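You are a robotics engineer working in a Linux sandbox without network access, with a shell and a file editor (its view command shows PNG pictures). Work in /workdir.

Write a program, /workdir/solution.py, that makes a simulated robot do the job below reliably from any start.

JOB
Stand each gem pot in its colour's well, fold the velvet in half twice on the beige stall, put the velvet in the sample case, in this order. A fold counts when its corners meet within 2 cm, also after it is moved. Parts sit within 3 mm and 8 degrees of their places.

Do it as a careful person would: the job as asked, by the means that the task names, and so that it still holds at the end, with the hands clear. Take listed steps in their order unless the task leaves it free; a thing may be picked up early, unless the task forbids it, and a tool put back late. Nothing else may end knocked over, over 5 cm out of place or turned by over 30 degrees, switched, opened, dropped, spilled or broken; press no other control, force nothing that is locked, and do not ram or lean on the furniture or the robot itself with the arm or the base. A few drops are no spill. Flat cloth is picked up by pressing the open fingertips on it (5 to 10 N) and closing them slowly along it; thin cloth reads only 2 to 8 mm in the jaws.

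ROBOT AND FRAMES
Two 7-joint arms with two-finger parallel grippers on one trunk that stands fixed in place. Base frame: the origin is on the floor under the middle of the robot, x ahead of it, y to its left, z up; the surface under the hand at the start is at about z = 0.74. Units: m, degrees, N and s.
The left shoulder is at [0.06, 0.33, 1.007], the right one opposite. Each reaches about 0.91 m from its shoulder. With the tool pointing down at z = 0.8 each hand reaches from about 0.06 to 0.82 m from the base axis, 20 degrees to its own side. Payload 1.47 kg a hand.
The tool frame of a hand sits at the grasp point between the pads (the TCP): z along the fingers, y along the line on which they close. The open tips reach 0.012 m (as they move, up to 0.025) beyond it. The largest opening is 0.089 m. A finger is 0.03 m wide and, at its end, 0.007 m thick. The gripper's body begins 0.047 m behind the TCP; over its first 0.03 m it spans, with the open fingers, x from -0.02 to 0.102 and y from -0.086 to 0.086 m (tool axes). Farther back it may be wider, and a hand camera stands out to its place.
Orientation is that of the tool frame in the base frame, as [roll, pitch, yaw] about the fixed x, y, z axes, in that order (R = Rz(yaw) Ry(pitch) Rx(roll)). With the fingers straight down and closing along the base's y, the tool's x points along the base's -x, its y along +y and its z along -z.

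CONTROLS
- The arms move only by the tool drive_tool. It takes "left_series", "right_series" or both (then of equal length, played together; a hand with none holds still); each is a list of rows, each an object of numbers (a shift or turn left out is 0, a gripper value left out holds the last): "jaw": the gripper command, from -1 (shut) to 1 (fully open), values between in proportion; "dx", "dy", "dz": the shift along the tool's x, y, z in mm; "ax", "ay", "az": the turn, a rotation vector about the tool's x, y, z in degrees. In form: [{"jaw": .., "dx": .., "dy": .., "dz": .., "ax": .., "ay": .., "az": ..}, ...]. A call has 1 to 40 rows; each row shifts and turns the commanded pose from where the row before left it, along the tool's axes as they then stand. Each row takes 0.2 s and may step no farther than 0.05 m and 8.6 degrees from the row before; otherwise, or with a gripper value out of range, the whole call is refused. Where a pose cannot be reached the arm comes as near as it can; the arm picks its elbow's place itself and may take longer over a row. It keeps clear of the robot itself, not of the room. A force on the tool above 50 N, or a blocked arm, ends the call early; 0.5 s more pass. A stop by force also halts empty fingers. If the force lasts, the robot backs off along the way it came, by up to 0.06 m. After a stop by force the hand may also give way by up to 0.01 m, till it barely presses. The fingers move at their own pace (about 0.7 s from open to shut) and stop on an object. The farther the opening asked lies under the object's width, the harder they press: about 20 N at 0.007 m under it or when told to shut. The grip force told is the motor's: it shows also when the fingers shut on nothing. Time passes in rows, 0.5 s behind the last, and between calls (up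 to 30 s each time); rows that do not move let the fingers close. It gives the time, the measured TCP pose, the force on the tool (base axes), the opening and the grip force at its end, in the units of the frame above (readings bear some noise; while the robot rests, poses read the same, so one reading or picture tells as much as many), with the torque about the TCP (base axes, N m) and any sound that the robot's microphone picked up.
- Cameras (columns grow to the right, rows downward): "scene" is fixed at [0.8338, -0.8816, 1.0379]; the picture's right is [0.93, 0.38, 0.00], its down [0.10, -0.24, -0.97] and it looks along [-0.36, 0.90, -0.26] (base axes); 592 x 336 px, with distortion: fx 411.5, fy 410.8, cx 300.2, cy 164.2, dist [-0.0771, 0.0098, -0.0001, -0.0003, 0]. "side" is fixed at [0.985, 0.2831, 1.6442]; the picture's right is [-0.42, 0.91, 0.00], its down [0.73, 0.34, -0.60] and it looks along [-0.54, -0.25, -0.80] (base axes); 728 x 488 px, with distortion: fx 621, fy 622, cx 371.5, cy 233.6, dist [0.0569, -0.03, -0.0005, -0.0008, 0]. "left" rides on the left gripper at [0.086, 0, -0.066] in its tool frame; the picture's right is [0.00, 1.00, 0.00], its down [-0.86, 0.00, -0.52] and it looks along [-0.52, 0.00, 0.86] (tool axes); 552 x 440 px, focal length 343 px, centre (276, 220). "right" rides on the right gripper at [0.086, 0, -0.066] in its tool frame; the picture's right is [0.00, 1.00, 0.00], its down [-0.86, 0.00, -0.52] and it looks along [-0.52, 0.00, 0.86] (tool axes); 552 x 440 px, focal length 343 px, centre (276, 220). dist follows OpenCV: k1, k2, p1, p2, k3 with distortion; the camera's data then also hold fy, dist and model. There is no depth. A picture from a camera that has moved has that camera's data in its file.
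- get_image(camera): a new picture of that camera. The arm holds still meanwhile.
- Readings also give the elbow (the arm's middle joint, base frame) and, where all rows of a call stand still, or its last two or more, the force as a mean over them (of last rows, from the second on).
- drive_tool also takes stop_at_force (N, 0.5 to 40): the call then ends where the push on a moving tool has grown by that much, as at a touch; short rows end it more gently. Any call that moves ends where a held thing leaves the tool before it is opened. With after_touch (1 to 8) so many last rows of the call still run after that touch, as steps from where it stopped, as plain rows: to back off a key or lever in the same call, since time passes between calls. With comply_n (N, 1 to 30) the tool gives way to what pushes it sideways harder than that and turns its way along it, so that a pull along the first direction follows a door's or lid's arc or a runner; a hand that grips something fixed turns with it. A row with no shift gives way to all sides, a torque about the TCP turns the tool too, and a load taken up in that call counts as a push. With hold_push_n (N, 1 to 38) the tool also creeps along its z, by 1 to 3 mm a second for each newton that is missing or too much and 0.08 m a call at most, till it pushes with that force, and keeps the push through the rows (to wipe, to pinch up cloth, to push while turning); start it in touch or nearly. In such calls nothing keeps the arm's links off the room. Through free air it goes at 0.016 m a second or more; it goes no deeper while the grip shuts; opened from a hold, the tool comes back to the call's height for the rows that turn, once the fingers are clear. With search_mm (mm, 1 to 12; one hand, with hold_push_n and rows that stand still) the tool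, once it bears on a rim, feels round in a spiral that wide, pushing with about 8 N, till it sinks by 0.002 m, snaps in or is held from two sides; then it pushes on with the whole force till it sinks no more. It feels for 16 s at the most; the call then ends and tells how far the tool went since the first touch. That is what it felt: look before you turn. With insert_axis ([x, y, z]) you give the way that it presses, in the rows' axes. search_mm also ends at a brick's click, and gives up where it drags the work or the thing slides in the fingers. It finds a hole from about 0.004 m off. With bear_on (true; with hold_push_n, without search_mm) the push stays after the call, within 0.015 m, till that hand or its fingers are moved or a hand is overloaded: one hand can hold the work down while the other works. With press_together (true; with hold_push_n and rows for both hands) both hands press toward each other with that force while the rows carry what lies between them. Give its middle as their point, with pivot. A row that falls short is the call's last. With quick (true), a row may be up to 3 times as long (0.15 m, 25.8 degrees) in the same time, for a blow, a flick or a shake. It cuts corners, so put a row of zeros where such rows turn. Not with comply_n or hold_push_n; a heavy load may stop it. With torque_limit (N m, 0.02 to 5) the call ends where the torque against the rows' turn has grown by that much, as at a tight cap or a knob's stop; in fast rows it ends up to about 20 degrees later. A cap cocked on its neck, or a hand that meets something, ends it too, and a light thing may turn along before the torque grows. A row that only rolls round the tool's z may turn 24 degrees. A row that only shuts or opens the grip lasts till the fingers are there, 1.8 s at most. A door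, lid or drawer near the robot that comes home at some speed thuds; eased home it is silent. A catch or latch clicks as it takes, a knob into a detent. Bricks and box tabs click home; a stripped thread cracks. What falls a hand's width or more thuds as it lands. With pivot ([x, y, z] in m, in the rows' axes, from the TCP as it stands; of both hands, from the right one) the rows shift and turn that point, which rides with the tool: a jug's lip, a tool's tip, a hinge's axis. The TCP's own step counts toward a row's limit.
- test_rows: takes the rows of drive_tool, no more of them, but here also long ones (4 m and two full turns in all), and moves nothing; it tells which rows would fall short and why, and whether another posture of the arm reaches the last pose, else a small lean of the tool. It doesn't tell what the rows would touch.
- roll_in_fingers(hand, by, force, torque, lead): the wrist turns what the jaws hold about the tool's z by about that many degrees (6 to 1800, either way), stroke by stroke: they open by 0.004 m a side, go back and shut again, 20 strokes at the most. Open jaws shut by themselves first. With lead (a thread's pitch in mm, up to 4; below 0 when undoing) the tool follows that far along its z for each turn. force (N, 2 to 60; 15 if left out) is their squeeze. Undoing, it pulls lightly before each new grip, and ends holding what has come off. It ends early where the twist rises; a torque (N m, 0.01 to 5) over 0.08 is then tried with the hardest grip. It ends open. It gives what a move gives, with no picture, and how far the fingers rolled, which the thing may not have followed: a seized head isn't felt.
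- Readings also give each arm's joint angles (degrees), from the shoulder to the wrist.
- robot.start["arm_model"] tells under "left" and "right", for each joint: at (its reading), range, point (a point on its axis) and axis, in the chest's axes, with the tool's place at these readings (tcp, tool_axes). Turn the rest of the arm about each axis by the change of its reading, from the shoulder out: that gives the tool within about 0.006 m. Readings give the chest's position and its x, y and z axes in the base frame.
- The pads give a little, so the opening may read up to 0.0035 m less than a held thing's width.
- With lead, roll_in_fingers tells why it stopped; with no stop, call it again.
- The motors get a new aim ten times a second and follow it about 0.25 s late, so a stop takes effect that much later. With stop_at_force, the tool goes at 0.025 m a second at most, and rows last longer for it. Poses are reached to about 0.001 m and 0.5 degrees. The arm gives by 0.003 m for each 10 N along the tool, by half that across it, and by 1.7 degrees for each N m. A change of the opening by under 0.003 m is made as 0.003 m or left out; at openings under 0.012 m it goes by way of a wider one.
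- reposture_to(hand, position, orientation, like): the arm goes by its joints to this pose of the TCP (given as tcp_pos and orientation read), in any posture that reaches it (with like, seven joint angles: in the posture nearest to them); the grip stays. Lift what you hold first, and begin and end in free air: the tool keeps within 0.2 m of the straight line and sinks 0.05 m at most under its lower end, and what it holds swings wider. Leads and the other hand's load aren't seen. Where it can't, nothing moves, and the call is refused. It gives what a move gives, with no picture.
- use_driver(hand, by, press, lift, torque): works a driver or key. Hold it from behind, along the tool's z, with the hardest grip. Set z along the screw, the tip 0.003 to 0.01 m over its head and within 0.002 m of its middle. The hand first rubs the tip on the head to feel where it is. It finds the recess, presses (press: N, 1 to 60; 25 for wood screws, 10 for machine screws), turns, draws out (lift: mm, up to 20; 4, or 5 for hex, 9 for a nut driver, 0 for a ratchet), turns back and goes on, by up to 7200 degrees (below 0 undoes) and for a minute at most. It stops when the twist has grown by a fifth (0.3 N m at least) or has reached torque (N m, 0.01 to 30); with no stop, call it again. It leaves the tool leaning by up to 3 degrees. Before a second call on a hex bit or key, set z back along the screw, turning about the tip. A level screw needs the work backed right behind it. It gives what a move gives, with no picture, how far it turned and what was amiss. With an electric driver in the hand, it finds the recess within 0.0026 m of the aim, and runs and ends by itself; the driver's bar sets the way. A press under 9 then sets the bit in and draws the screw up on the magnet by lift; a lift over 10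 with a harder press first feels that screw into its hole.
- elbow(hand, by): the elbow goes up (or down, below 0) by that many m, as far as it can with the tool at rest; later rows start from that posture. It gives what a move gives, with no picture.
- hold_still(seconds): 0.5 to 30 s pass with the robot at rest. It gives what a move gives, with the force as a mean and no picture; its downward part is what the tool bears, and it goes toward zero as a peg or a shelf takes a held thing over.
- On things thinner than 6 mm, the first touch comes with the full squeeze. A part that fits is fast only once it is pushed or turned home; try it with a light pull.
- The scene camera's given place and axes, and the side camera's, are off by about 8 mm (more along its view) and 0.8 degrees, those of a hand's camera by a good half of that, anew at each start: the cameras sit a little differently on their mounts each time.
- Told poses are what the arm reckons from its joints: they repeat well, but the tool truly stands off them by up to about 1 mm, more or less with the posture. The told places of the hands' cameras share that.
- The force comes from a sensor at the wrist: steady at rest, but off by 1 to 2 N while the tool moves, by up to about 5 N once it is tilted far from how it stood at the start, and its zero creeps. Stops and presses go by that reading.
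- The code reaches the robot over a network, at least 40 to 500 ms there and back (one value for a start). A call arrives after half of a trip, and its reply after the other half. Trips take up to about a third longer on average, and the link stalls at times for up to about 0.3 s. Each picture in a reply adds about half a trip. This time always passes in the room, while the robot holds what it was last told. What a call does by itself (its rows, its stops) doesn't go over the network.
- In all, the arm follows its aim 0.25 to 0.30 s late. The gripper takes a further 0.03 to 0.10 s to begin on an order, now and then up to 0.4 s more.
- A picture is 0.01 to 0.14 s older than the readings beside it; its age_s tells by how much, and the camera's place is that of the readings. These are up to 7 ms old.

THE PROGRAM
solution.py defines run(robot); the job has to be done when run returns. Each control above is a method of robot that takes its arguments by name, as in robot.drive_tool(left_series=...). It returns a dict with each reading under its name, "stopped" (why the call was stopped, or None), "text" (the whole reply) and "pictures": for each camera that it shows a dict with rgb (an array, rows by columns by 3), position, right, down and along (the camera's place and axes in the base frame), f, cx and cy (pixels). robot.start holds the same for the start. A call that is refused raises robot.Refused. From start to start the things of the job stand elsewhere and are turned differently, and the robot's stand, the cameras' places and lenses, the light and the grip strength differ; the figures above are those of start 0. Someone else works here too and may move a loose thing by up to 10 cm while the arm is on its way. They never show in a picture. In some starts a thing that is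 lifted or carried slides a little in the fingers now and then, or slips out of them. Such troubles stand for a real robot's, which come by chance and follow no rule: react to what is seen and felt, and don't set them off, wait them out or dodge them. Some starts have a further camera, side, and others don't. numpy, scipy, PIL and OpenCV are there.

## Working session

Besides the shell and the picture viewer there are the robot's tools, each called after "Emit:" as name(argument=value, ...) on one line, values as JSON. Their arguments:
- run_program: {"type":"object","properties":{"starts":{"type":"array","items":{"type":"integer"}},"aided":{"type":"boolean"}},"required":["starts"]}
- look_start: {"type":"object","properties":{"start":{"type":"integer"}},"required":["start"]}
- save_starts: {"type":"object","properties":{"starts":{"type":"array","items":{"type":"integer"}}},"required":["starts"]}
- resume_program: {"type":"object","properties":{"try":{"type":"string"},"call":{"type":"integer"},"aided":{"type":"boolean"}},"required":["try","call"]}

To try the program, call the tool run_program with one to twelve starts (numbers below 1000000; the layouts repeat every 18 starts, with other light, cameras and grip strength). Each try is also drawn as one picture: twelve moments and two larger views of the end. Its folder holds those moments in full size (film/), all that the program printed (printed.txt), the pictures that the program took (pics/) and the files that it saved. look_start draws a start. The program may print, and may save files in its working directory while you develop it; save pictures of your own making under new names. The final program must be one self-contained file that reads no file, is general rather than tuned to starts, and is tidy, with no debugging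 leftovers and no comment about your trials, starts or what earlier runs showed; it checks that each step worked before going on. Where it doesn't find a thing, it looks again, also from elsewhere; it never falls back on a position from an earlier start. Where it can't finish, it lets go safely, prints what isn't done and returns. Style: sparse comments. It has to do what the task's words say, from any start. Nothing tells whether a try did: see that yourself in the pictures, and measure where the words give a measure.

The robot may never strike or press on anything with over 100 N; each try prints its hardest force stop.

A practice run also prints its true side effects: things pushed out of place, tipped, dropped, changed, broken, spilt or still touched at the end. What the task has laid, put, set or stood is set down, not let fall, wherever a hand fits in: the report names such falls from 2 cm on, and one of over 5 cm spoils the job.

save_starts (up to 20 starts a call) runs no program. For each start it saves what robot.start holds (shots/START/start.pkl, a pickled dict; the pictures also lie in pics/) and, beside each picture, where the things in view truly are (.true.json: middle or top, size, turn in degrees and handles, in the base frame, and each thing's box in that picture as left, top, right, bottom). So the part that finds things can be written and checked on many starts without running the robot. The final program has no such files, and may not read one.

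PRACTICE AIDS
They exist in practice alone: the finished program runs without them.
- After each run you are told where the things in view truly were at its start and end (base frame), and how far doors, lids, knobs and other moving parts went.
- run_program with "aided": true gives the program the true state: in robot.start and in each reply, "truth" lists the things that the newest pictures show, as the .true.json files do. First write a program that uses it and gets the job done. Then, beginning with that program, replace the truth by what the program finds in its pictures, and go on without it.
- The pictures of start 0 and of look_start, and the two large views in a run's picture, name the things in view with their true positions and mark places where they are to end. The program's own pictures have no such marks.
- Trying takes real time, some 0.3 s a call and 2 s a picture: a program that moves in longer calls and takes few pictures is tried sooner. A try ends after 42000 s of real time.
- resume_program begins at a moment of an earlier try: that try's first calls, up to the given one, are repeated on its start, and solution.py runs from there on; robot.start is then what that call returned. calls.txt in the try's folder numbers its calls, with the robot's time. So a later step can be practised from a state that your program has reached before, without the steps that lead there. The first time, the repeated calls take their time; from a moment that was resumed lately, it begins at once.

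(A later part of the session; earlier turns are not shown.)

```bash
cd /workdir && cat src/f_velvet.py src/g_main.py
```

```text
# ---------------------------------------------------------------- the velvet

def pair(middle, height, line, half, lean=0., width=0.):
    """Both hands on a line, the left one ahead, closing across it; lean tips the fingers to its right."""
    poses = {}
    for hand, side in SIDE.items():
        R = pointing(line + 90 - 90 * side, lean, line - 90)
        poses[hand] = by_tips(at(middle, TABLE + height) + side * half * toward(line), R, width), R, width
    return poses


def under(p, height, way, lean, width=0.):
    """A hand that leans along way, with its lower fingertip at this height over p."""
    R = pointing(way + 90, lean, way)
    across = R.apply([0, 1, 0])
    return by_tips(at(p, TABLE + height) + np.sign(across[2]) * across * width / 2, R, width), R, width


class Velvet:
    """The first fold is pinched up along its crease. After that the velvet is only taken by its faces,
    where it hangs over the stall's end, so that its layers cannot shift."""

    HAND = 'left'
    AJAR, OUTSIDE = 0.06, 0.009

    def __init__(self, stall):
        self.stall, self.rig = stall, stall.rig
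        self.rig.park('right')
        seen = find_velvet(stall.views, Grid(stall.spot(0.3, 0.4), (0.3, 0.4), 0.003))
        self.outline = self.locate(seen.middle if seen else stall.spot(0.25, 0.35), 0.44)
        self.size, self.area = self.outline.sides.mean(), self.outline.area

    def locate(self, guess, distance, hand=HAND):
        """Looks for the velvet where it should be, then all over the stall."""
        for target in [guess] + [self.stall.spot(x, y) for y in (0.25, 0.6, 0.9) for x in (0.15, 0.4)]:
            views = []
            for yaw in (0, -50, 50):
                views += self.rig.look(hand, target - 0.155 * distance * toward(yaw), yaw, 25, distance)
                outline = find_velvet(views, Grid(target, 0.32, 0.001))
                if outline is None:
                    break
                if outline.whole:
                    self.outline = outline
                    return outline
                target = outline.middle
            distance = 0.4
        raise Trouble('the velvet was not found')

    def check_held(self, hands):
        if not all(map(self.rig.holds, hands)):
            raise Trouble('the velvet slipped from the fingers')

    def press(self, poses, force):
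        """Sets the open fingertips down and shares the load evenly between the two of each hand."""
        rig = self.rig
        above = {h: (p + 0.016 * UP, R) for h, (p, R, _) in poses.items()}
        rig.follow([{h: (p + 0.046 * UP, R, w) for h, (p, R, w) in poses.items()}, above, above], step=0.03)
        rig.trim(above, 0.001)
        idle = {h: rig.load(h) for h in poses}
        rig.follow([{h: (p + 0.003 * UP, R) for h, (p, R, _) in poses.items()}], step=0.006)
        rolls = dict.fromkeys(poses, 0.)
        for _ in range(4):
            rig.drive({h: [rig.row(turn=(rolls[h] / 2, 0, 0))] * 2 + [rig.row()] * 4 for h in poses}, hold_push_n=force)
            for h, (_, R, w) in poses.items():
                uneven = (rig.load(h) - idle[h])[1] @ R.apply([1, 0, 0]) / (force * (w / 2 + 0.003))
                rolls[h] = 0.8 * np.clip(uneven, -1, 1) * (abs(uneven) > 0.45)
            if not any(rolls.values()):
                break

    def ease_off(self, hands):
        self.rig.drive({h: [self.rig.row((0, 0, -0.004))] * 2 + [self.rig.row()] * 2 for h in hands})
        self.rig.aim.update({h: self.rig.pose(h) for h in hands})

    def slide(self, spot, yaw, goal, turn):
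        """Draws the velvet over the felt under the open fingertips, and looks where it lies then."""
        rig, hand, width, R, middle = self.rig, self.HAND, 0.08, pointing(yaw), self.outline.middle
        if not rig.travel(hand, at(spot, rig.HIGH), R):
            raise Trouble('the velvet is out of reach')
        if self.outline.shown(rig.picture(hand)):
            self.press({hand: (by_tips(at(spot, TABLE), R, width), R, width)}, 6)
            p, R = rig.aim[hand]
            rig.move(hand, *[(p + t * at(goal - spot), spin(t * turn) * R) for t in (0.5, 1)], step=0.01, turn=2, hold_push_n=6)
            self.ease_off([hand])
            middle = goal + spin(turn).apply(middle - spot)
        else: print('   NOT SHOWN')  #D
        self.locate(middle, 0.1 + np.sqrt(self.outline.area))

    def pinch_crease(self, place):
        """Pinches up the velvet's middle line at both ends; gives its middle, direction and half length."""
        rig, width = self.rig, 0.04
        for _ in range(5):
            o = self.outline
            hover = pair(o.middle, 0.17, o.yaw + 90, 0.145, width=OPEN)
            if abs(o.yaw) > 25 or not all(rig.reaches(h, p + 0.01 * UP, R) for h, (p, R, _) in hover.items()):
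                rig.park('right')
                goal = place + 0.04 * toward(0)
                lead = 0.06 * unit(goal - o.middle)
                self.slide(o.middle + lead, 0, goal + spin(-o.yaw).apply(lead), -o.yaw)
                continue
            if not all(rig.travel(h, *hover[h]) for h in HANDS):
                continue
            o = find_velvet([rig.picture(h) for h in HANDS], Grid(o.middle, 0.3, 0.001))
            if o: print('  open', mm(o.sides), mm(o.middle - self.outline.middle), round(o.yaw - self.outline.yaw, 1))  #D
            if o and gap(o.middle, self.outline.middle) < 0.01 and np.ptp(o.sides) < 0.025:
                line = heading(sum(o.side(0)) - sum(o.side(180))) + 90
                left, right = o.border(o.middle, line), o.border(o.middle, line + 180)
                middle, half = (left + right) / 2, gap(left, right) / 2 - 0.016
                self.press(pair(middle, 0, line, half, width=width), 8)
                closing = [rig.row(width=w) for w in (*np.linspace(width, 0, 8), 0, 0)]
                rig.drive(dict.fromkeys(HANDS, closing), hold_push_n=8)
                self.ease_off(HANDS)
                print('  widths', [mm(rig.width(h), 1) for h in HANDS], end='')  #D
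                if all(map(rig.holds, HANDS)):
                    return middle, line, half
                rig.drive(dict.fromkeys(HANDS, closing[::-1]), hold_push_n=4)
                self.ease_off(HANDS)
            rig.park('right')
            self.locate(self.outline.middle, 0.44)
        raise Trouble('the velvet could not be pinched up')

    def fold_once(self):
        """Lifts the crease till both halves hang from it, then draws them out flat toward the robot."""
        rig, stall, end = self.rig, self.stall, 95
        place = np.array([max(0.53, stall.spot(0.14, 0.4)[0]), max(0.17, stall.case.point(0.14, 0.37)[1]), 0])
        start, line, half = self.pinch_crease(place)
        away, hanging = toward(end - 90), self.size / 2 - 0.02
        last = place - (self.size / 4 - 0.02) * away
        first = last + (hanging + 0.04) * away
        rig.follow([pair(start + t * (first - start), hanging + 0.025, line + t * (end - line), half, 15 * t)
                    for t in (*np.linspace(0, 1, 6), 1, 1)], step=0.02, turn=5)
        self.check_held(HANDS)
        rig.follow([pair(first - 0.02 * away, hanging - 0.008, end, half, 15), pair(first - 0.05 * away, hanging - 0.02, end, half, 15),
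                    pair(last, 0.012, end, half, 30)], step=0.013)
        rig.follow([pair(last, 0.012 + w / 4, end, half, 30, w) for w in (0.013, 0.013, 0.025, 0.04)]
                   + [pair(last - 0.04 * away, 0.06, end, half, 30, 0.04)], step=0.015)
        rel(rig, 'free', -away, end)  #D
        rig.park('right')
        self.check_fold(self.locate(place, 0.33), 1)

    def check_fold(self, outline, folds):
        """Layers that lie 2 cm apart make the outline larger than this."""
        short, long = np.sort([outline.sides[::2].max(), outline.sides[1::2].max()])
        print('  fold', folds, mm(outline.sides), mm(self.size), round(outline.area / self.area * 2 ** folds, 2))  #D
        if short > self.size / 2 + 0.012 or long > self.size / folds + 0.02 or abs(outline.area / self.area * 2 ** folds - 1) > 0.15:
            raise Trouble("the velvet's corners do not meet")

    def scooping(self, p, way, slant):
        """The poses that take the lower finger down past the overhang, in under it and up, and those that close on it."""
        rim = self.stall.end
        clear = 0.004 + 0.015 * abs(np.tan(np.radians(way - rim.way)))
        path = ((0.02, 0.13, -25), (clear + 0.032, 0.02, -8), (clear + 0.032, -0.033, -5), (clear, -0.035, 0), (clear, -0.035, 0),
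                (0.014, -0.024, 0), (0.016, -0.011, 0), (self.OUTSIDE, 0.004, 0), (self.OUTSIDE, 0.004, 0))

        def pose(out, height, lean, width=self.AJAR):
            return under(rim.crossing(p, way) - out * toward(way), height, way, slant + lean, width)

        return [pose(*step) for step in path], [pose(*path[-1], w) for w in (*np.linspace(self.AJAR, 0, 14), 0, 0)]

    def stance(self, station):
        """The way and the slant to scoop with: as square to the stall's end and as flat as the arm allows."""
        rim = self.stall.end
        for turn, slant in [(0, 55), (0, 50)] + [(turn, 45) for turn in range(0, 41, 5)]:
            poses, closing = self.scooping(station, rim.way - 180 + turn, slant)
            if all(self.rig.reaches(self.HAND, p + 0.008 * rim.out, R) for p, R, _ in poses + closing[-1:]):
                return rim.way - 180 + turn, slant
        raise Trouble("the stall's end is out of reach")

    def hang_over(self, inset, goal, way):
        """Slides the velvet's left side out over the stall's end; gives where and which way to take it."""
        o = self.outline

        def grip_line():
            normal = way + 180 + wrap(o.yaw - way, 90)
            corner, other = o.side(normal)
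            return corner + inset * unit(other - corner), normal

        def flanks():
            return sum(gap(*o.side(way + turn)) for turn in (90, -90))

        p, facing = grip_line()
        depth = gap(o.border(p, facing), o.border(p, facing + 180))
        flat = flanks()
        for attempt in range(8):
            grip = o.border(p, facing + 180) + depth * toward(facing)
            turn = wrap(way + 180 - facing)
            if attempt: print('  over', mm(grip - goal)[:2], round(turn, 1), 'short', mm(flat - flanks()), end='')  #D
            rucked = attempt < 4 and flanks() < flat - 0.02
            if rucked:
                spot = o.middle - (depth / 2 - 0.07) * toward(facing)
                self.slide(spot, facing - 90, spot - 0.06 * toward(facing), 0)
            elif abs((grip - goal) @ self.stall.end.out) > 0.005 or gap(grip, goal) > 0.012 or abs(turn) > 4:
                spot = o.middle + 0.015 * toward(facing - 90) + (depth - self.size / 2) / 4 * toward(facing)
                self.slide(spot, facing - 90, goal + spin(turn).apply(spot - grip), turn)
            else:
                return grip, way - turn
            o = self.outline
            p, facing = grip_line()
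        raise Trouble("the velvet could not be slid to the stall's end")

    def take(self, poses, closing, thickness):
        """Takes the overhanging edge by its faces; backs out if the jaws don't hold all its layers."""
        rig, hand = self.rig, self.HAND
        if not rig.travel(hand, *poses[0]) or rig.move(hand, poses[1], step=0.02):
            return False
        if not rig.move(hand, *poses[2:], step=0.005, stop_at_force=10):
            rig.move(hand, *closing)
            print(' took', mm(rig.width(hand), 1), rig.state[hand + '_grasp_force'], end=''); rig.picture(hand)  #D
            if rig.holds(hand) and rig.width(hand) > thickness:
                return True
            rig.grip([hand], 0.03)
        p, R = rig.aim[hand]
        rig.move(hand, (p + 0.03 * self.stall.end.out, R), poses[1], poses[0], step=0.01)
        return False

    def fetch(self, inset, overhang, thickness):
        """Takes the velvet's left side, so far from its open corner; gives the fingertips' place and way."""
        station = self.stall.spot(0.025 + self.size / 2 - inset, 0)
        way, slant = self.stance(station)
        print('  slant', slant, end='')  #D
        for _ in range(3):
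            grip, taken = self.hang_over(inset, station - overhang * toward(way), way)
            if self.take(*self.scooping(grip, taken, slant), thickness):
                return self.stall.end.crossing(grip, taken) - self.OUTSIDE * toward(taken), taken
            self.locate(self.outline.middle, 0.33)
            self.slide(self.outline.middle, way + 90, self.outline.middle + 0.06 * toward(way), 0)
        raise Trouble("the velvet's edge could not be taken")

    def fold_again(self):
        """Takes one end and drapes it onto the other, mirroring its loose corners onto theirs."""
        rig, hand = self.rig, self.HAND
        free, crease = (np.subtract(*self.outline.side(way)) for way in (0, 180))
        start, taken = self.fetch(0.07, 0.026, 0.0018)
        free = spin(heading(np.subtract(*self.outline.side(taken - 90))) - heading(crease)).apply(free)
        resting, across = self.outline.side(taken + 90)[0], unit(free)
        moving = resting - free
        T = tr(rig, None); print(' true', mm(T[:, :2] - start[:2]), 'mov', mm(moving - start)[:2], 'rest', mm(resting - start)[:2], 'taken', round(taken, 1), 'across', round(heading(across), 1))  #D
        end = start + ((resting + moving - 2 * start) @ across - 0.009) * across
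        way = taken + 2 * wrap(heading(across) - taken)
        # The hand leans ahead to the last: the bend at its tips keeps the loose corners from drooping.
        rig.move(hand, under((start + end) / 2, 0.36 * self.size, heading(across), 50), under(end, 0.022, way, 32),
                 *[under(end, 0.014, way, -50)] * 2, step=0.013, turn=5)
        self.check_held([hand])
        rig.move(hand, *[under(end, 0.014, way, -50, w) for w in (0.013, 0.013, 0.02)],
                 under(end + 0.045 * across, 0.03, way, -50, 0.02), step=0.013)
        rig.rise(hand)
        rel(rig, 'free', -across, way + 90)  #D
        self.check_fold(self.locate(end - 0.06 * across, 0.26), 2)

    def swing_round(self, tips, way):
        """Turns the held packet flat on the felt, as a cart is turned, till it trails toward the case."""
        axle, poses = tips + 0.08 * toward(way), []
        ways = np.linspace(way, self.stall.case.yaw - 270, 20)
        for way, radius in zip(ways, np.interp(ways, (-270, -180, -130, -90), (0.1, 0.08, 0.01, 0))):
            poses.append(under(axle - 0.072 * toward(way), 0.025, way, 20))
            axle = axle - radius * np.radians(ways[0] - ways[1]) * toward(way)
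        self.rig.move(self.HAND, *poses, step=0.01, turn=4)

    def towing(self):
        """The poses that draw the packet over the case's wall into the bay, and those that let go of it."""
        case = self.stall.case
        for lean, turn, x, end in ((30, 0, 0.143, -0.028), (40, 0, 0.138, -0.022), (50, 0, 0.135, -0.016), (54, 3, 0.132, -0.013),
                                   (54, 7, 0.13, -0.012), (54, 11, 0.131, -0.012), (56, 16, 0.134, -0.014), (60, 25, 0.14, -0.018)):
            path = [(0.33, 0.035, 0, 0), (0.16, 0.06, 0.5, 0), (0.05, 0.06, 0.85, 0)]
            path += [(end + width / 5, 0.035, 1, width) for width in (0, 0, 0.02, 0.02, 0.035)]
            path += [(end + 0.007, 0.065, 1, 0.035), (end + 0.03, 0.1, 1, 0.035)]
            poses = [under(case.point(x, y), height, case.yaw + 90 + share * turn, -share * lean, width)
                     for y, height, share, width in path]
            if all(self.rig.reaches(self.HAND, p, R) for p, R, _ in poses):
                print(' tow', lean, turn, end='')  #D
                return poses[:5], poses[5:]
        raise Trouble('the case is out of reach')

    def put_in_case(self):
        """Takes the packet by its stiff second crease and tows it, since its layers would part if it hung free."""
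        rig, hand, stall = self.rig, self.HAND, self.stall
        stall.watch_case()
        ready = self.towing()[0][0]
        self.swing_round(*self.fetch(self.size / 4, 0.032, 0.0026))
        rig.move(hand, ready, step=0.02, turn=5)
        rel(rig, 'near', toward(90), 180); print()  #D
        stall.watch_case()
        poses, leaving = self.towing()
        self.check_held([hand])
        rig.move(hand, *poses, step=0.013, turn=5)
        rig.picture('right')  #D
        rig.move(hand, *leaving, step=0.01)
        rig.park(hand)
        outline = self.locate(stall.case.bay(), 0.3, 'right')
        rel(rig, 'free', toward(90), 180)  #D
        self.check_fold(outline, 2)
        print('  in bay', mm((stall.case.own(outline.edge) - stall.case.own(stall.case.bay())).max(0)[:2]), mm((stall.case.own(outline.edge) - stall.case.own(stall.case.bay())).min(0)[:2]))  #D
        if stall.case.off_bay(outline.edge).max() > 0.118:
            raise Trouble('the velvet does not lie wholly in the case')


# ---------------------------------------------------------------- the job

def run(robot):
    rig = Rig(robot)
    todo = ['standing the gem pots in their wells', 'the first fold', 'the second fold', 'putting the velvet in the case']
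    try:
        stall = Stall(rig)
        if not SKIP: Pots(stall).run()  #D
        #F Pots(stall).run()
        del todo[0]
        velvet = Velvet(stall)
        for step in (velvet.fold_once, velvet.fold_again, velvet.put_in_case):
            step()
            del todo[0]
    except (Trouble, robot.Refused) as why:
        print(f'Not done: {", ".join(todo)} ({why}).')
    rig.withdraw()
SKIP = False  #D
```

```bash
cd /workdir && cat src/c_view.py src/d_find.py
```

```text
# ---------------------------------------------------------------- cameras

class Grid:
    """A level raster whose rows run along x and columns along y."""

    def __init__(self, middle, half, cell):
        self.cell = cell
        self.origin = np.asarray(middle[:2], float) - half
        self.shape = tuple(np.round(2 * np.broadcast_to(half, 2) / cell).astype(int) + 1)

    def place(self, index):
        return self.origin + np.asarray(index) * self.cell

    def index(self, p):
        return (np.asarray(p)[..., :2] - self.origin) / self.cell

    def points(self, z):
        xy = self.place(np.moveaxis(np.indices(self.shape), 0, -1))
        return np.dstack([xy, np.full(self.shape, z)])


class View:
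    """A picture with its camera; mount is the camera's shift and turn in its own axes."""

    def __init__(self, picture, hand=None, width=OPEN, mount=np.zeros(6)):
        self.rgb = np.asarray(picture['rgb'], np.float32)
        self.hand, self.width, self.shades = hand, width, None
        self.f = np.array([picture['f'], picture.get('fy', picture['f'])])
        self.centre = np.array([picture['cx'], picture['cy']]) - 0.5
        self.dist = picture.get('dist', np.zeros(5))
        axes = np.array([picture[k] for k in ('right', 'down', 'along')]).T
        self.told = np.array(picture['position'], float), Rot.from_matrix(axes)
        self.correct(mount)
        self.clear = self.past_fingers()

    def correct(self, mount):
        p, R = self.told
        self.eye = p + R.apply(mount[:3])
        self.axes = (R * Rot.from_rotvec(mount[3:])).as_matrix()

    def project(self, points):
        q = (np.asarray(points) - self.eye) @ self.axes
        xy = np.clip(q[..., :2] / np.maximum(q[..., 2:], 1e-3), -1.2, 1.2)
        r2 = np.minimum((xy ** 2).sum(-1, keepdims=True), 1.2)
        return xy * (1 + self.dist[0] * r2 + self.dist[1] * r2 ** 2) * self.f + self.centre

    def hit(self, pixels, z):
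        xy = (np.asarray(pixels, float) - self.centre) / self.f
        ray = np.concatenate([xy, np.ones_like(xy[..., :1])], -1) @ self.axes.T
        return self.eye + ray * (z - self.eye[2]) / ray[..., 2:]

    def past_fingers(self):
        """The pixels that the hand's own fingers don't hide."""
        mask = np.ones(self.rgb.shape[:2], np.uint8)
        if self.hand is None:
            return mask
        p, R = self.told
        w, end = self.width / 2, tip_length(self.width)
        for side in (1, -1):
            for out, z in ((0.008, (end, end - 0.03)), (0.016, (end - 0.018, end - 0.05)),
                           (0.03, (end - 0.036, end - 0.07)), (0.06, (end - 0.05, end - 0.07))):
                box = np.array(list(itertools.product((-0.017, 0.017), (side * w, side * (w + out)), z)))
                pixels = self.project(p + (R * CAM_AXES.inv()).apply(box - CAM_AT))
                cv2.fillConvexPoly(mask, cv2.convexHull(pixels.astype(np.int32)), 0)
        return cv2.erode(mask, np.ones((13, 13), np.uint8))

    def sample(self, points, image=None):
        """The picture's values at a 2-D array of points, and which of them it shows."""
        uv = self.project(points).astype(np.float32)
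        values = cv2.remap(self.rgb if image is None else image, uv, None, cv2.INTER_LINEAR,
                           borderMode=cv2.BORDER_REPLICATE)
        return values, cv2.remap(self.clear, uv, None, cv2.INTER_NEAREST) > 0


def blur(image, sigma):
    return cv2.GaussianBlur(np.asarray(image, np.float32), (0, 0), sigma)


def tint(rgb):
    """Red and blue against green, as logarithms: the same in light and shade."""
    log = np.log(np.asarray(rgb, np.float32) + 8)
    return log[..., [0, 2]] - log[..., [1]]


def felt_tint(rgb, seen):
    t = tint(blur(rgb, 1.5))[seen]
    beige = t[(t[:, 0] > -0.06) & (t[:, 0] < 0.3) & (t[:, 1] < -0.03) & (t[:, 1] > -0.6)]
    return np.median(beige, 0) if len(beige) > 200 else np.array([0.12, -0.28])


def peak(score):
    i = np.array(np.unravel_index(np.argmax(score), score.shape))
    fine = i.astype(float)
    for k, step in enumerate(np.eye(2, dtype=int)):
        if 0 < i[k] < score.shape[k] - 1:
            a, b, c = score[tuple(i - step)], score[tuple(i)], score[tuple(i + step)]
            fine[k] += 0.5 * (a - c) / min(a - 2 * b + c, -1e-9)
    return fine, float(score[tuple(i)])


def felt_matches(views, grid, avoid, reach, half=14):
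    """Pairs of pixels that show the same spot of the stall's mottled felt."""
    points = grid.points(TABLE)
    maps = []
    for view in views:
        rgb, seen = view.sample(points)
        seen &= np.linalg.norm(points - view.eye, axis=-1) < 1.7 * (view.eye[2] - TABLE)
        seen &= np.linalg.norm(tint(blur(rgb, 1.5)) - felt_tint(rgb, seen), axis=-1) < 0.15
        seen &= ~avoid(points)
        grey = np.log(rgb.mean(-1) + 8)
        mottle = np.clip(blur(grey, 1) - blur(grey, 5), -0.08, 0.08) * seen
        maps.append((mottle, ndimage.minimum_filter(seen, 2 * half + 5)))
    rim = half + reach
    matches = []
    for a, b in itertools.combinations(range(len(views)), 2):
        both = maps[a][1] & maps[b][1]
        found = []
        for i, j in np.argwhere(both[rim:-rim:half, rim:-rim:half]) * half + rim:
            score = cv2.matchTemplate(maps[b][0][i - rim:i + rim + 1, j - rim:j + rim + 1],
                                      maps[a][0][i - half:i + half + 1, j - half:j + half + 1], cv2.TM_CCOEFF_NORMED)
            where, best = peak(score)
            if best > 0.65 and np.abs(where - reach).max() < reach:
                found.append([views[a].project(points[i, j]),
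                              views[b].project(points[i, j] + at((where - reach) * grid.cell))])
        if len(found) >= 3:
            matches.append((views[a], views[b], np.array(found)))
    return matches


def fit_mounts(views, middle, avoid):
    """How each hand's camera really sits: all its views must agree on the felt."""
    scale = np.tile([0.003] * 3 + [0.006] * 3, 2)
    x = np.zeros(12)

    def apply(x):
        mounts = dict(zip(HANDS, (x * scale).reshape(2, 6)))
        for view in views:
            view.correct(mounts[view.hand])
        return mounts

    def misfit(x):
        apply(x)
        parts = [(a.hit(uv[:, 0], TABLE) - b.hit(uv[:, 1], TABLE))[:, :2].ravel() / 0.001 for a, b, uv in matches]
        return np.concatenate([0.3 * x] + [np.arcsinh(r) / (1 + np.abs(r) / 30) * np.sqrt(20 / (len(r) + 20)) for r in parts])

    for reach in (20, 4):
        matches = felt_matches(views, Grid(middle, (0.39, 0.66), 0.0015), avoid, reach)
        x = least_squares(misfit, x).x
        mounts = apply(x)
    support = {h: sum(a.hand == b.hand == h for a, b, _ in matches) for h in HANDS}
    return mounts, support


# ---------------------------------------------------------------- finding things

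COLOURS = ('red', 'yellow', 'green', 'blue', 'black')
POT_RADIUS, POT_HEIGHT, LID_HEIGHT = 0.0147, 0.033, 0.0095
WELL_RADIUS, WELL_PITCH = 0.0158, 0.047
CASE_FLOOR, BLOCK_TOP, WALL_TOP = TABLE + 0.006, TABLE + 0.018, TABLE + 0.03


def ramp(x, zero, one):
    return np.clip((x - zero) / (one - zero), 0, 1)


def shades(view):
    """For each material, how much each pixel looks like it, with the felt as white balance."""
    if view.shades is None:
        rgb, seen = blur(view.rgb, 0.7), view.clear > 0
        if view.hand is None:
            stall, seen = view.sample(Grid((0.55, 0), (0.15, 0.45), 0.005).points(TABLE))
        else:
            stall = rgb
        felt = felt_tint(stall, seen)
        bare = seen & (np.linalg.norm(tint(stall) - felt, axis=-1) < 0.1)
        level = np.median(stall.mean(-1)[bare]) if bare.sum() > 200 else 140
        r, b = np.moveaxis(tint(rgb) - felt, -1, 0)
        light = np.log((rgb.mean(-1) + 8) / (level + 8))
        s = {'red': ramp(r, 0.3, 0.55) * ramp(b, 0.45, 0.3) * ramp(b, -0.3, -0.15),
             'yellow': ramp(-b - 1.5 * r, 0.08, 0.26) * ramp(r, -0.1, 0),
             'green': ramp(r, -0.15, -0.35) * ramp(b, 0.2, 0.05),
             'blue': ramp(b, 0.3, 0.5) * ramp(r, 0.06, -0.03),
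             'black': ramp(light, -0.25, -0.7) * ramp(np.abs(r + 0.03), 0.2, 0.12) * ramp(np.abs(b - 0.18), 0.28, 0.19),
             'white': ramp(light, -0.05, 0.15) * ramp(b, 0.06, 0.14) * ramp(np.abs(r + 0.06), 0.16, 0.1),
             'velvet': ramp(b, 0.2, 0.45) * ramp(r, -0.05, 0.03),
             'felt': ramp(np.hypot(r, b), 0.16, 0.08) * ramp(light, -0.8, -0.5)}
        s['wood'] = ramp(r - 0.5 * b, 0.1, 0.2) * ramp(b, 0.02, -0.05) * (1 - s['yellow']) * (1 - s['red'])
        view.shades = {name: m.astype(np.float32) for name, m in s.items()}
    return view.shades


class Case:
    """The sample case; its own x runs from the middle well into the bay."""

    def __init__(self, middle, yaw):
        self.middle, self.yaw = at(middle), yaw

    def point(self, x, y, z=0.):
        return self.middle + spin(self.yaw).apply([x, y, z])

    def own(self, points):
        return (np.asarray(points) - self.middle) @ spin(self.yaw).as_matrix()

    def well(self, k):
        return self.point(0, (k - 2) * WELL_PITCH)

    def tag(self, k, x=0., y=0.):
        return self.point(x - 0.029, y + (k - 2) * WELL_PITCH, BLOCK_TOP)

    def bay(self):
        return self.point(0.143, 0)

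    def clearance(self, points):
        out = np.abs(self.own(points)[..., :2] - (0.111, 0)) - (0.153, 0.121)
        return np.linalg.norm(np.maximum(out, 0), axis=-1) + np.minimum(out.max(-1), 0)

    def off_bay(self, points):
        """How far the points are from the bay's middle, along or across the case."""
        return np.abs(self.own(points)[..., :2] - (0.143, 0)).max(-1)

    def height(self, points):
        parts = self.clearance(points) > 0, self.off_bay(points) < 0.113, self.own(points)[..., 0] < 0.03
        return np.select(parts, (TABLE, CASE_FLOOR, BLOCK_TOP), WALL_TOP)


def find_case(views):
    """A rough place: where a wooden block and three thin walls best explain the views."""
    grid = Grid((0.55, -0.1), (0.62, 0.72), 0.005)
    wood = []
    for z in (BLOCK_TOP, WALL_TOP - 0.006):
        samples = [view.sample(grid.points(z), shades(view)['wood']) for view in views]
        total = sum(m * seen for m, seen in samples) / np.maximum(sum(seen * 1. for _, seen in samples), 1)
        wood.append(blur(total, 1))
    felt = np.max([np.prod(view.sample(grid.points(CASE_FLOOR), shades(view)['felt']), 0) for view in views], 0)
    best = 0, None
    for yaw in range(-40, 41, 4):
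        x, y, _ = np.moveaxis(Case((0, 0), yaw).own(Grid((0, 0), 0.31, grid.cell).points(0)), -1, 0)
        y, square = np.abs(y), np.maximum(np.abs(x - 0.143), np.abs(y))
        block = (x > -0.02) & (x < 0.028) & (y < 0.12)
        beside = (np.abs(x) < 0.04) & (np.abs(y - 0.16) < 0.02) | (np.abs(x - 0.06) < 0.015) & (y < 0.08)
        walls = (x > 0.04) & (np.abs(square - 0.118) < 0.006)
        around = (x > 0.04) & (np.abs(np.abs(square - 0.118) - 0.04) < 0.01)
        inside = square < 0.07
        kernels = block / block.sum() - beside / beside.sum(), walls / walls.sum() - around / around.sum(), inside / inside.sum()
        parts = [cv2.filter2D(m.astype(np.float32), -1, k, borderType=cv2.BORDER_CONSTANT) for m, k in zip(wood + [felt], kernels)]
        where, score = peak(np.prod(np.maximum(parts, 0), 0))
        if score > best[0]:
            best = score, Case(grid.place(where), yaw)
    return best


def edge_contrast(view, inner, outer, shifts):
    """How unlike the colours on the two sides of an outline are, for each shift and outline point."""
    a, seen_a = view.sample(inner + shifts[:, None])
    b, seen_b = view.sample(outer + shifts[:, None])
    return np.linalg.norm(a - b, axis=-1), seen_a & seen_b


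def fit_case(view, case, filled=(), reach=0.02):
    """The case's exact place, from the edges of its tags and empty wells; None if it isn't there."""
    edge, normal = [], []
    for k in range(5):
        y = (k - 2) * WELL_PITCH
        if k not in filled:
            normal += [toward(a) for a in range(0, 360, 15)]
            edge += [(0, y, BLOCK_TOP) + WELL_RADIUS * toward(a) for a in range(0, 360, 15)]
        for s, t in itertools.product((1, -1), (-0.7, -0.25, 0.25, 0.7)):
            normal += [(s, 0, 0), (0, s, 0)]
            edge += [(-0.029 + 0.007 * s, y + 0.017 * t, BLOCK_TOP), (-0.029 + 0.007 * t, y + 0.017 * s, BLOCK_TOP)]
    edge, normal = np.array(edge), np.array(normal)
    for half, cell, turns in ((reach, 0.001, np.arange(-5, 5.1, 1)), (0.0015, 0.00025, np.arange(-0.8, 0.81, 0.2))):
        grid, best = Grid(case.middle, half, cell), None
        for yaw in case.yaw + turns:
            inner, outer = (spin(yaw).apply(edge + s * 0.0012 * normal) for s in (-1, 1))
            contrast, seen = edge_contrast(view, inner, outer, grid.points(0).reshape(-1, 3))
            total = (np.sqrt(contrast) * seen).sum(1) / (seen.sum(1) + 10)
            where, score = peak(total.reshape(grid.shape))
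            if best is None or score > best[0]:
                k = np.argmax(total)
                best = score, Case(grid.place(where), yaw), contrast[k][seen[k]]
        _, case, contrast = best
    return case if len(contrast) >= 32 and np.mean(contrast > 15) > 0.8 else None


def read_tags(views, case):
    """Which well each colour belongs in."""
    spots = np.array([[case.tag(k, y=y) for y in (-0.01, 0, 0.01)] for k in range(5)])
    votes = [sum(np.prod(view.sample(spots, shades(view)[c]), 0).mean(1) for view in views) for c in COLOURS]
    return dict(zip(COLOURS, linear_sum_assignment(np.array(votes), maximize=True)[1]))


def spot_lid(views, colour, grid, z, allowed):
    """The place that looks most like a lid of this colour: a patch of its size and no more."""
    points = grid.points(z)
    radius = np.linalg.norm(Grid((0, 0), 0.034, grid.cell).points(0), axis=-1)
    disc, ring = (radius < 0.015).astype(np.float32), (np.abs(radius - 0.029) < 0.004).astype(np.float32)
    total, count = np.zeros(grid.shape), np.zeros(grid.shape)
    for view in views:
        like, seen = view.sample(points, shades(view)[colour])
        ground = view.sample(points, sum(shades(view)[m] for m in ('felt', 'velvet', 'wood')))[0]
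        whole = cv2.erode(seen.astype(np.uint8), disc.astype(np.uint8)) > 0
        score = cv2.filter2D(like, -1, disc / disc.sum() - 2 * ring / ring.sum())
        total += whole * np.maximum(score, 0) * ramp(cv2.filter2D(ground, -1, ring / ring.sum()), 0.1, 0.35)
        count += whole
    where, score = peak(total / (count + 0.3) * allowed(points))
    return at(grid.place(where), z), score


def fit_lid(view, colour, top, reach=0.007):
    """The middle of an upright lid's top, by its outline, and the share of that outline found."""
    normal = np.array([toward(a) for a in range(0, 360, 8)])
    far = normal @ (top - view.eye) > 0
    rim = POT_RADIUS * normal - np.outer(~far, LID_HEIGHT * UP)
    grid = Grid(top, reach, 0.00035)
    shifts = grid.points(top[2]).reshape(-1, 3)
    pixel = normal * np.linalg.norm(top - view.eye) / view.f[0]
    contrast, seen = edge_contrast(view, rim - 1.6 * pixel, rim + 1.6 * pixel, shifts)
    inner, outer = (view.sample(rim + d * pixel + shifts[:, None], shades(view)[colour])[0] for d in (-1.8, 4))
    step = np.maximum(inner - outer, 0) * seen
    total = (np.tanh(contrast / 60) * (step + 0.2 * seen) * np.where(far, 1, 0.5)).sum(1)
    k = np.argmax(total)
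    return at(grid.place(peak(total.reshape(grid.shape))[0]), top[2]), float(np.mean((step[k] > 0.15) & (contrast[k] > 15)))


class Pot:
    """A pot's pose: the middle of its top, and its axis from foot to lid."""

    def __init__(self, top, axis=UP):
        self.top, self.axis = top, axis
        self.middle = top - POT_HEIGHT / 2 * axis
        self.tilt = float(np.degrees(np.arccos(np.clip(axis[2], -1, 1))))


def spot_pot(views, colour, grid, allowed):
    """The point, at whatever height, where the views agree best on a lid, or else on an upturned foot."""
    radius = np.linalg.norm(Grid((0, 0), 0.036, grid.cell).points(0), axis=-1)
    disc, ring = radius < 0.011, np.abs(radius - 0.031) < 0.004
    best = 0, None
    for z, (shade, weight) in itertools.product(TABLE + np.arange(0.016, 0.07, 0.006), ((colour, 1), ('white', 0.28))):
        points = grid.points(z)
        likes = [weight * np.prod(view.sample(points, shades(view)[shade]), 0) for view in views]
        scores = np.sort([cv2.filter2D(like, -1, disc / disc.sum() - 1.5 * ring / ring.sum()) for like in likes], 0)
        where, score = peak(scores[:-1].mean(0) * allowed(points))
        if score > best[0]:
            best = score, at(grid.place(where), z)
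    return best


def pot_edges(lids, axes, sight):
    """The edges that pots in these poses show: points, outward normals, lengths, and which bound the lid."""
    lids, axes = lids[:, None], axes[:, None]
    side = np.cross(axes, sight + 1e-6)
    slant = np.linalg.norm(side, axis=-1, keepdims=True)
    side, facing = side / slant, (axes @ sight)[..., None]
    front, rising = np.cross(side, axes), np.cross(sight, side)
    angles = np.radians(np.arange(7.5, 180, 15))[:, None]
    c, s, top = np.cos(angles), np.sin(angles), LID_HEIGHT / 2
    parts = [(lids + z * axes + POT_RADIUS * (c * side + near * s * front),
              3.9 * (out * s * rising - out * near * facing * c * side), np.full(12, lid))
             for z, near, out, lid in ((top, -np.sign(facing), 1, True), (-top, 1, -1, True), (top - POT_HEIGHT, np.sign(facing), -1, False))]
    z = top - POT_HEIGHT * np.arange(0.5, 6)[:, None] / 6
    parts += [(lids + z * axes + out * POT_RADIUS * side, 5.6 * out * slant * side + 0 * z, z[:, 0] > -top) for out in (1, -1)]
    points, normals, of_lid = (np.hstack(part) for part in zip(*parts))
    lengths = np.linalg.norm(normals, axis=-1)
    return points, normals / lengths[..., None], lengths, of_lid


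def pot_match(views, images, case, lids, axes, reach):
    """How well pots in these poses agree with the views, and the share of each lid's outline that is there."""
    total, found, length = 0, 0, 1
    for view, image in zip(views, images):
        points, normals, lengths, of_lid = pot_edges(lids, axes, unit(view.eye - lids[0]))
        (inner, a), (outer, b) = (view.sample(points + s * reach * normals, image) for s in (-1, 1))
        step, lengths = inner - outer, lengths * (a & b & (points[..., 2] > case.height(points) - 0.004))
        contrast = np.tanh(np.linalg.norm(step[..., :3], axis=-1) / 50)
        total = total + (lengths * (contrast - 0.4 + np.where(of_lid, step[..., 3] - 0.3, -inner[..., 3]))).sum(1)
        found, length = found + (lengths * step[..., 3])[:, of_lid].sum(1), length + lengths[:, of_lid].sum(1)
    return total, found / length


def fit_pot(views, colour, case, near):
    """The pose of a pot that may stand or lie anyhow, and the share of its lid's outline that was found."""
    steps = np.array(list(itertools.product((0, -1, 1), repeat=5)))
    fits, images = [], [np.dstack([view.rgb, shades(view)[colour]]) for view in views]
    for axis in [UP, -UP] + [unit(toward(a) + z * UP) for z in (0.4, -0.4) for a in range(0, 360, 45)]:
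        lid = near - (0.013 - 0.011 * axis[2]) * UP
        for size in (0.004, 0.004, 0.003, 0.002, 0.002, 0.001, 0.001, 0.0005):
            across = np.linalg.svd(axis[None])[2][1:]
            lids, axes = lid + size * steps[:, :3], axis + 50 * size * steps[:, 3:] @ across
            axes /= np.linalg.norm(axes, axis=1, keepdims=True)
            score, share = pot_match(views, images, case, lids, axes, max(size, 0.0012))
            k = np.argmax(score)
            lid, axis = lids[k], axes[k]
        fits.append((score[k], Pot(lid + LID_HEIGHT / 2 * axis, axis), share[k]))
    return max(fits, key=lambda fit: fit[0])[1:]


def find_pot(views, colour, case, grid, allowed):
    tried = []
    for _ in range(4):
        score, p = spot_pot(views, colour, grid, lambda q: allowed(q) & np.all([np.linalg.norm(q - t, axis=-1) > 0.03 for t in tried], 0))
        if score < 0.12:
            break
        pot, share = fit_pot(views, colour, case, p)
        print('   cand', mm(p), round(score, 2), 'tilt', round(pot.tilt), 'share', round(share, 2))  #D
        if share > (0.15 if pot.tilt > 170 else 0.38) and allowed(pot.middle + 0.002 * UP):
            return pot
        tried.append(p)
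    return None


class Outline:
    """The velvet as seen from above; its corners go round anticlockwise."""

    def __init__(self, mask, seen, grid):
        contour = max(cv2.findContours(mask.astype(np.uint8), cv2.RETR_EXTERNAL, cv2.CHAIN_APPROX_NONE)[0], key=cv2.contourArea)
        index = contour[:, 0, ::-1]
        self.edge = np.c_[grid.place(index), np.zeros(len(index))]
        self.area = cv2.contourArea(contour) * grid.cell ** 2
        self.whole = np.mean(ndimage.minimum_filter(seen, 7, mode='constant')[tuple(index.T)]) > 0.97
        box = cv2.boxPoints(cv2.minAreaRect(index.astype(np.float32)))
        yaw = wrap(heading(box[1] - box[0]), 90)
        self.corners = np.array([self.corner(yaw + a) for a in (135, 225, 315, 45)])
        self.middle = self.corners.mean(0)
        sides = np.roll(self.corners, -1, 0) - self.corners
        self.sides = np.linalg.norm(sides, axis=1)
        self.yaw = heading(sum(spin(90 - 90 * k).apply(side) for k, side in enumerate(sides)))

    def corner(self, way):
        inner = self.edge[np.argmax(self.edge @ toward(way))] - 0.025 * toward(way)
        return self.border(inner, way - 45) + self.border(inner, way + 45) - inner

    def side(self, way):
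        """The two corners of the side that faces this way."""
        k = int(round((way - self.yaw) / 90 + 2)) % 4
        return self.corners[k], self.corners[(k + 1) % 4]

    def border(self, p, way):
        """Where a line through p, going this way, leaves the velvet."""
        along, across = ((self.edge - at(p)) @ toward(a) for a in (way, way + 90))
        near = np.abs(across) <= max(0.008, np.abs(across).min())
        outer = near & (along > along[near].max() - 0.015)
        return at(p) + np.median(along[outer]) * toward(way)

    def shown(self, view):
        """Whether the view still shows the velvet on this outline."""
        inward = self.middle - self.edge
        inward *= 0.014 / np.linalg.norm(inward, axis=1, keepdims=True)
        like, seen = view.sample(self.edge + TABLE * UP + [inward, -inward], shades(view)['velvet'])
        steps = (like[0] - like[1])[seen.all(0)]
        return len(steps) > 20 and np.mean(steps > 0.3) > 0.7


def find_velvet(views, grid, z=TABLE + 0.0015):
    points = grid.points(z)
    total, weight = np.zeros(grid.shape), np.zeros(grid.shape)
    for view in views:
        like, seen = view.sample(points, shades(view)['velvet'])
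        trust = seen * (0.3 / np.linalg.norm(points - view.eye, axis=-1)) ** 8
        total += trust * like
        weight += trust
    mask = ndimage.binary_opening(total > 0.5 * weight)
    if not mask.any():
        return None
    outline = Outline(mask, weight > 0, grid)
    return outline if outline.area > 0.006 else None


class Rim:
    """An edge of the stall: a point on it and the way that leads out over it."""

    def __init__(self, point, way):
        self.point, self.way, self.out = at(point), way, toward(way)

    def beyond(self, p):
        return (np.asarray(p) - self.point) @ self.out

    def crossing(self, p, way):
        return at(p) - self.beyond(at(p)) / (toward(way) @ self.out) * toward(way)


def find_rim(view, way):
    """The stall's edge that faces about this way: where the felt's wooden border ends."""
    s = shades(view)
    points = Grid(view.eye, 0.4, 0.002).points(TABLE)
    step = np.ones(points.shape[:2], bool)
    for offset, image in ((-0.04, s['felt'] + s['velvet']), (-0.004, s['wood']), (0.004, 1 - s['wood'] - s['felt'] - s['velvet'])):
        like, seen = view.sample(points + offset * toward(way), image)
        step &= seen & (like > 0.5)
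    points, on = points[step], []
    for angle in range(way - 12, way + 13):
        along = points @ toward(angle)
        counts, bins = np.histogram(along, np.arange(-1.2, 1.2, 0.004))
        on = max(on, points[np.abs(along - bins[np.argmax(counts)] - 0.002) < 0.008], key=len)
    if len(on) < 150:
        return None
    along = np.linalg.svd(on - on.mean(0), full_matrices=False)[2][0]
    return Rim(on.mean(0), way + wrap(heading(along) - 90 - way, 180))
```

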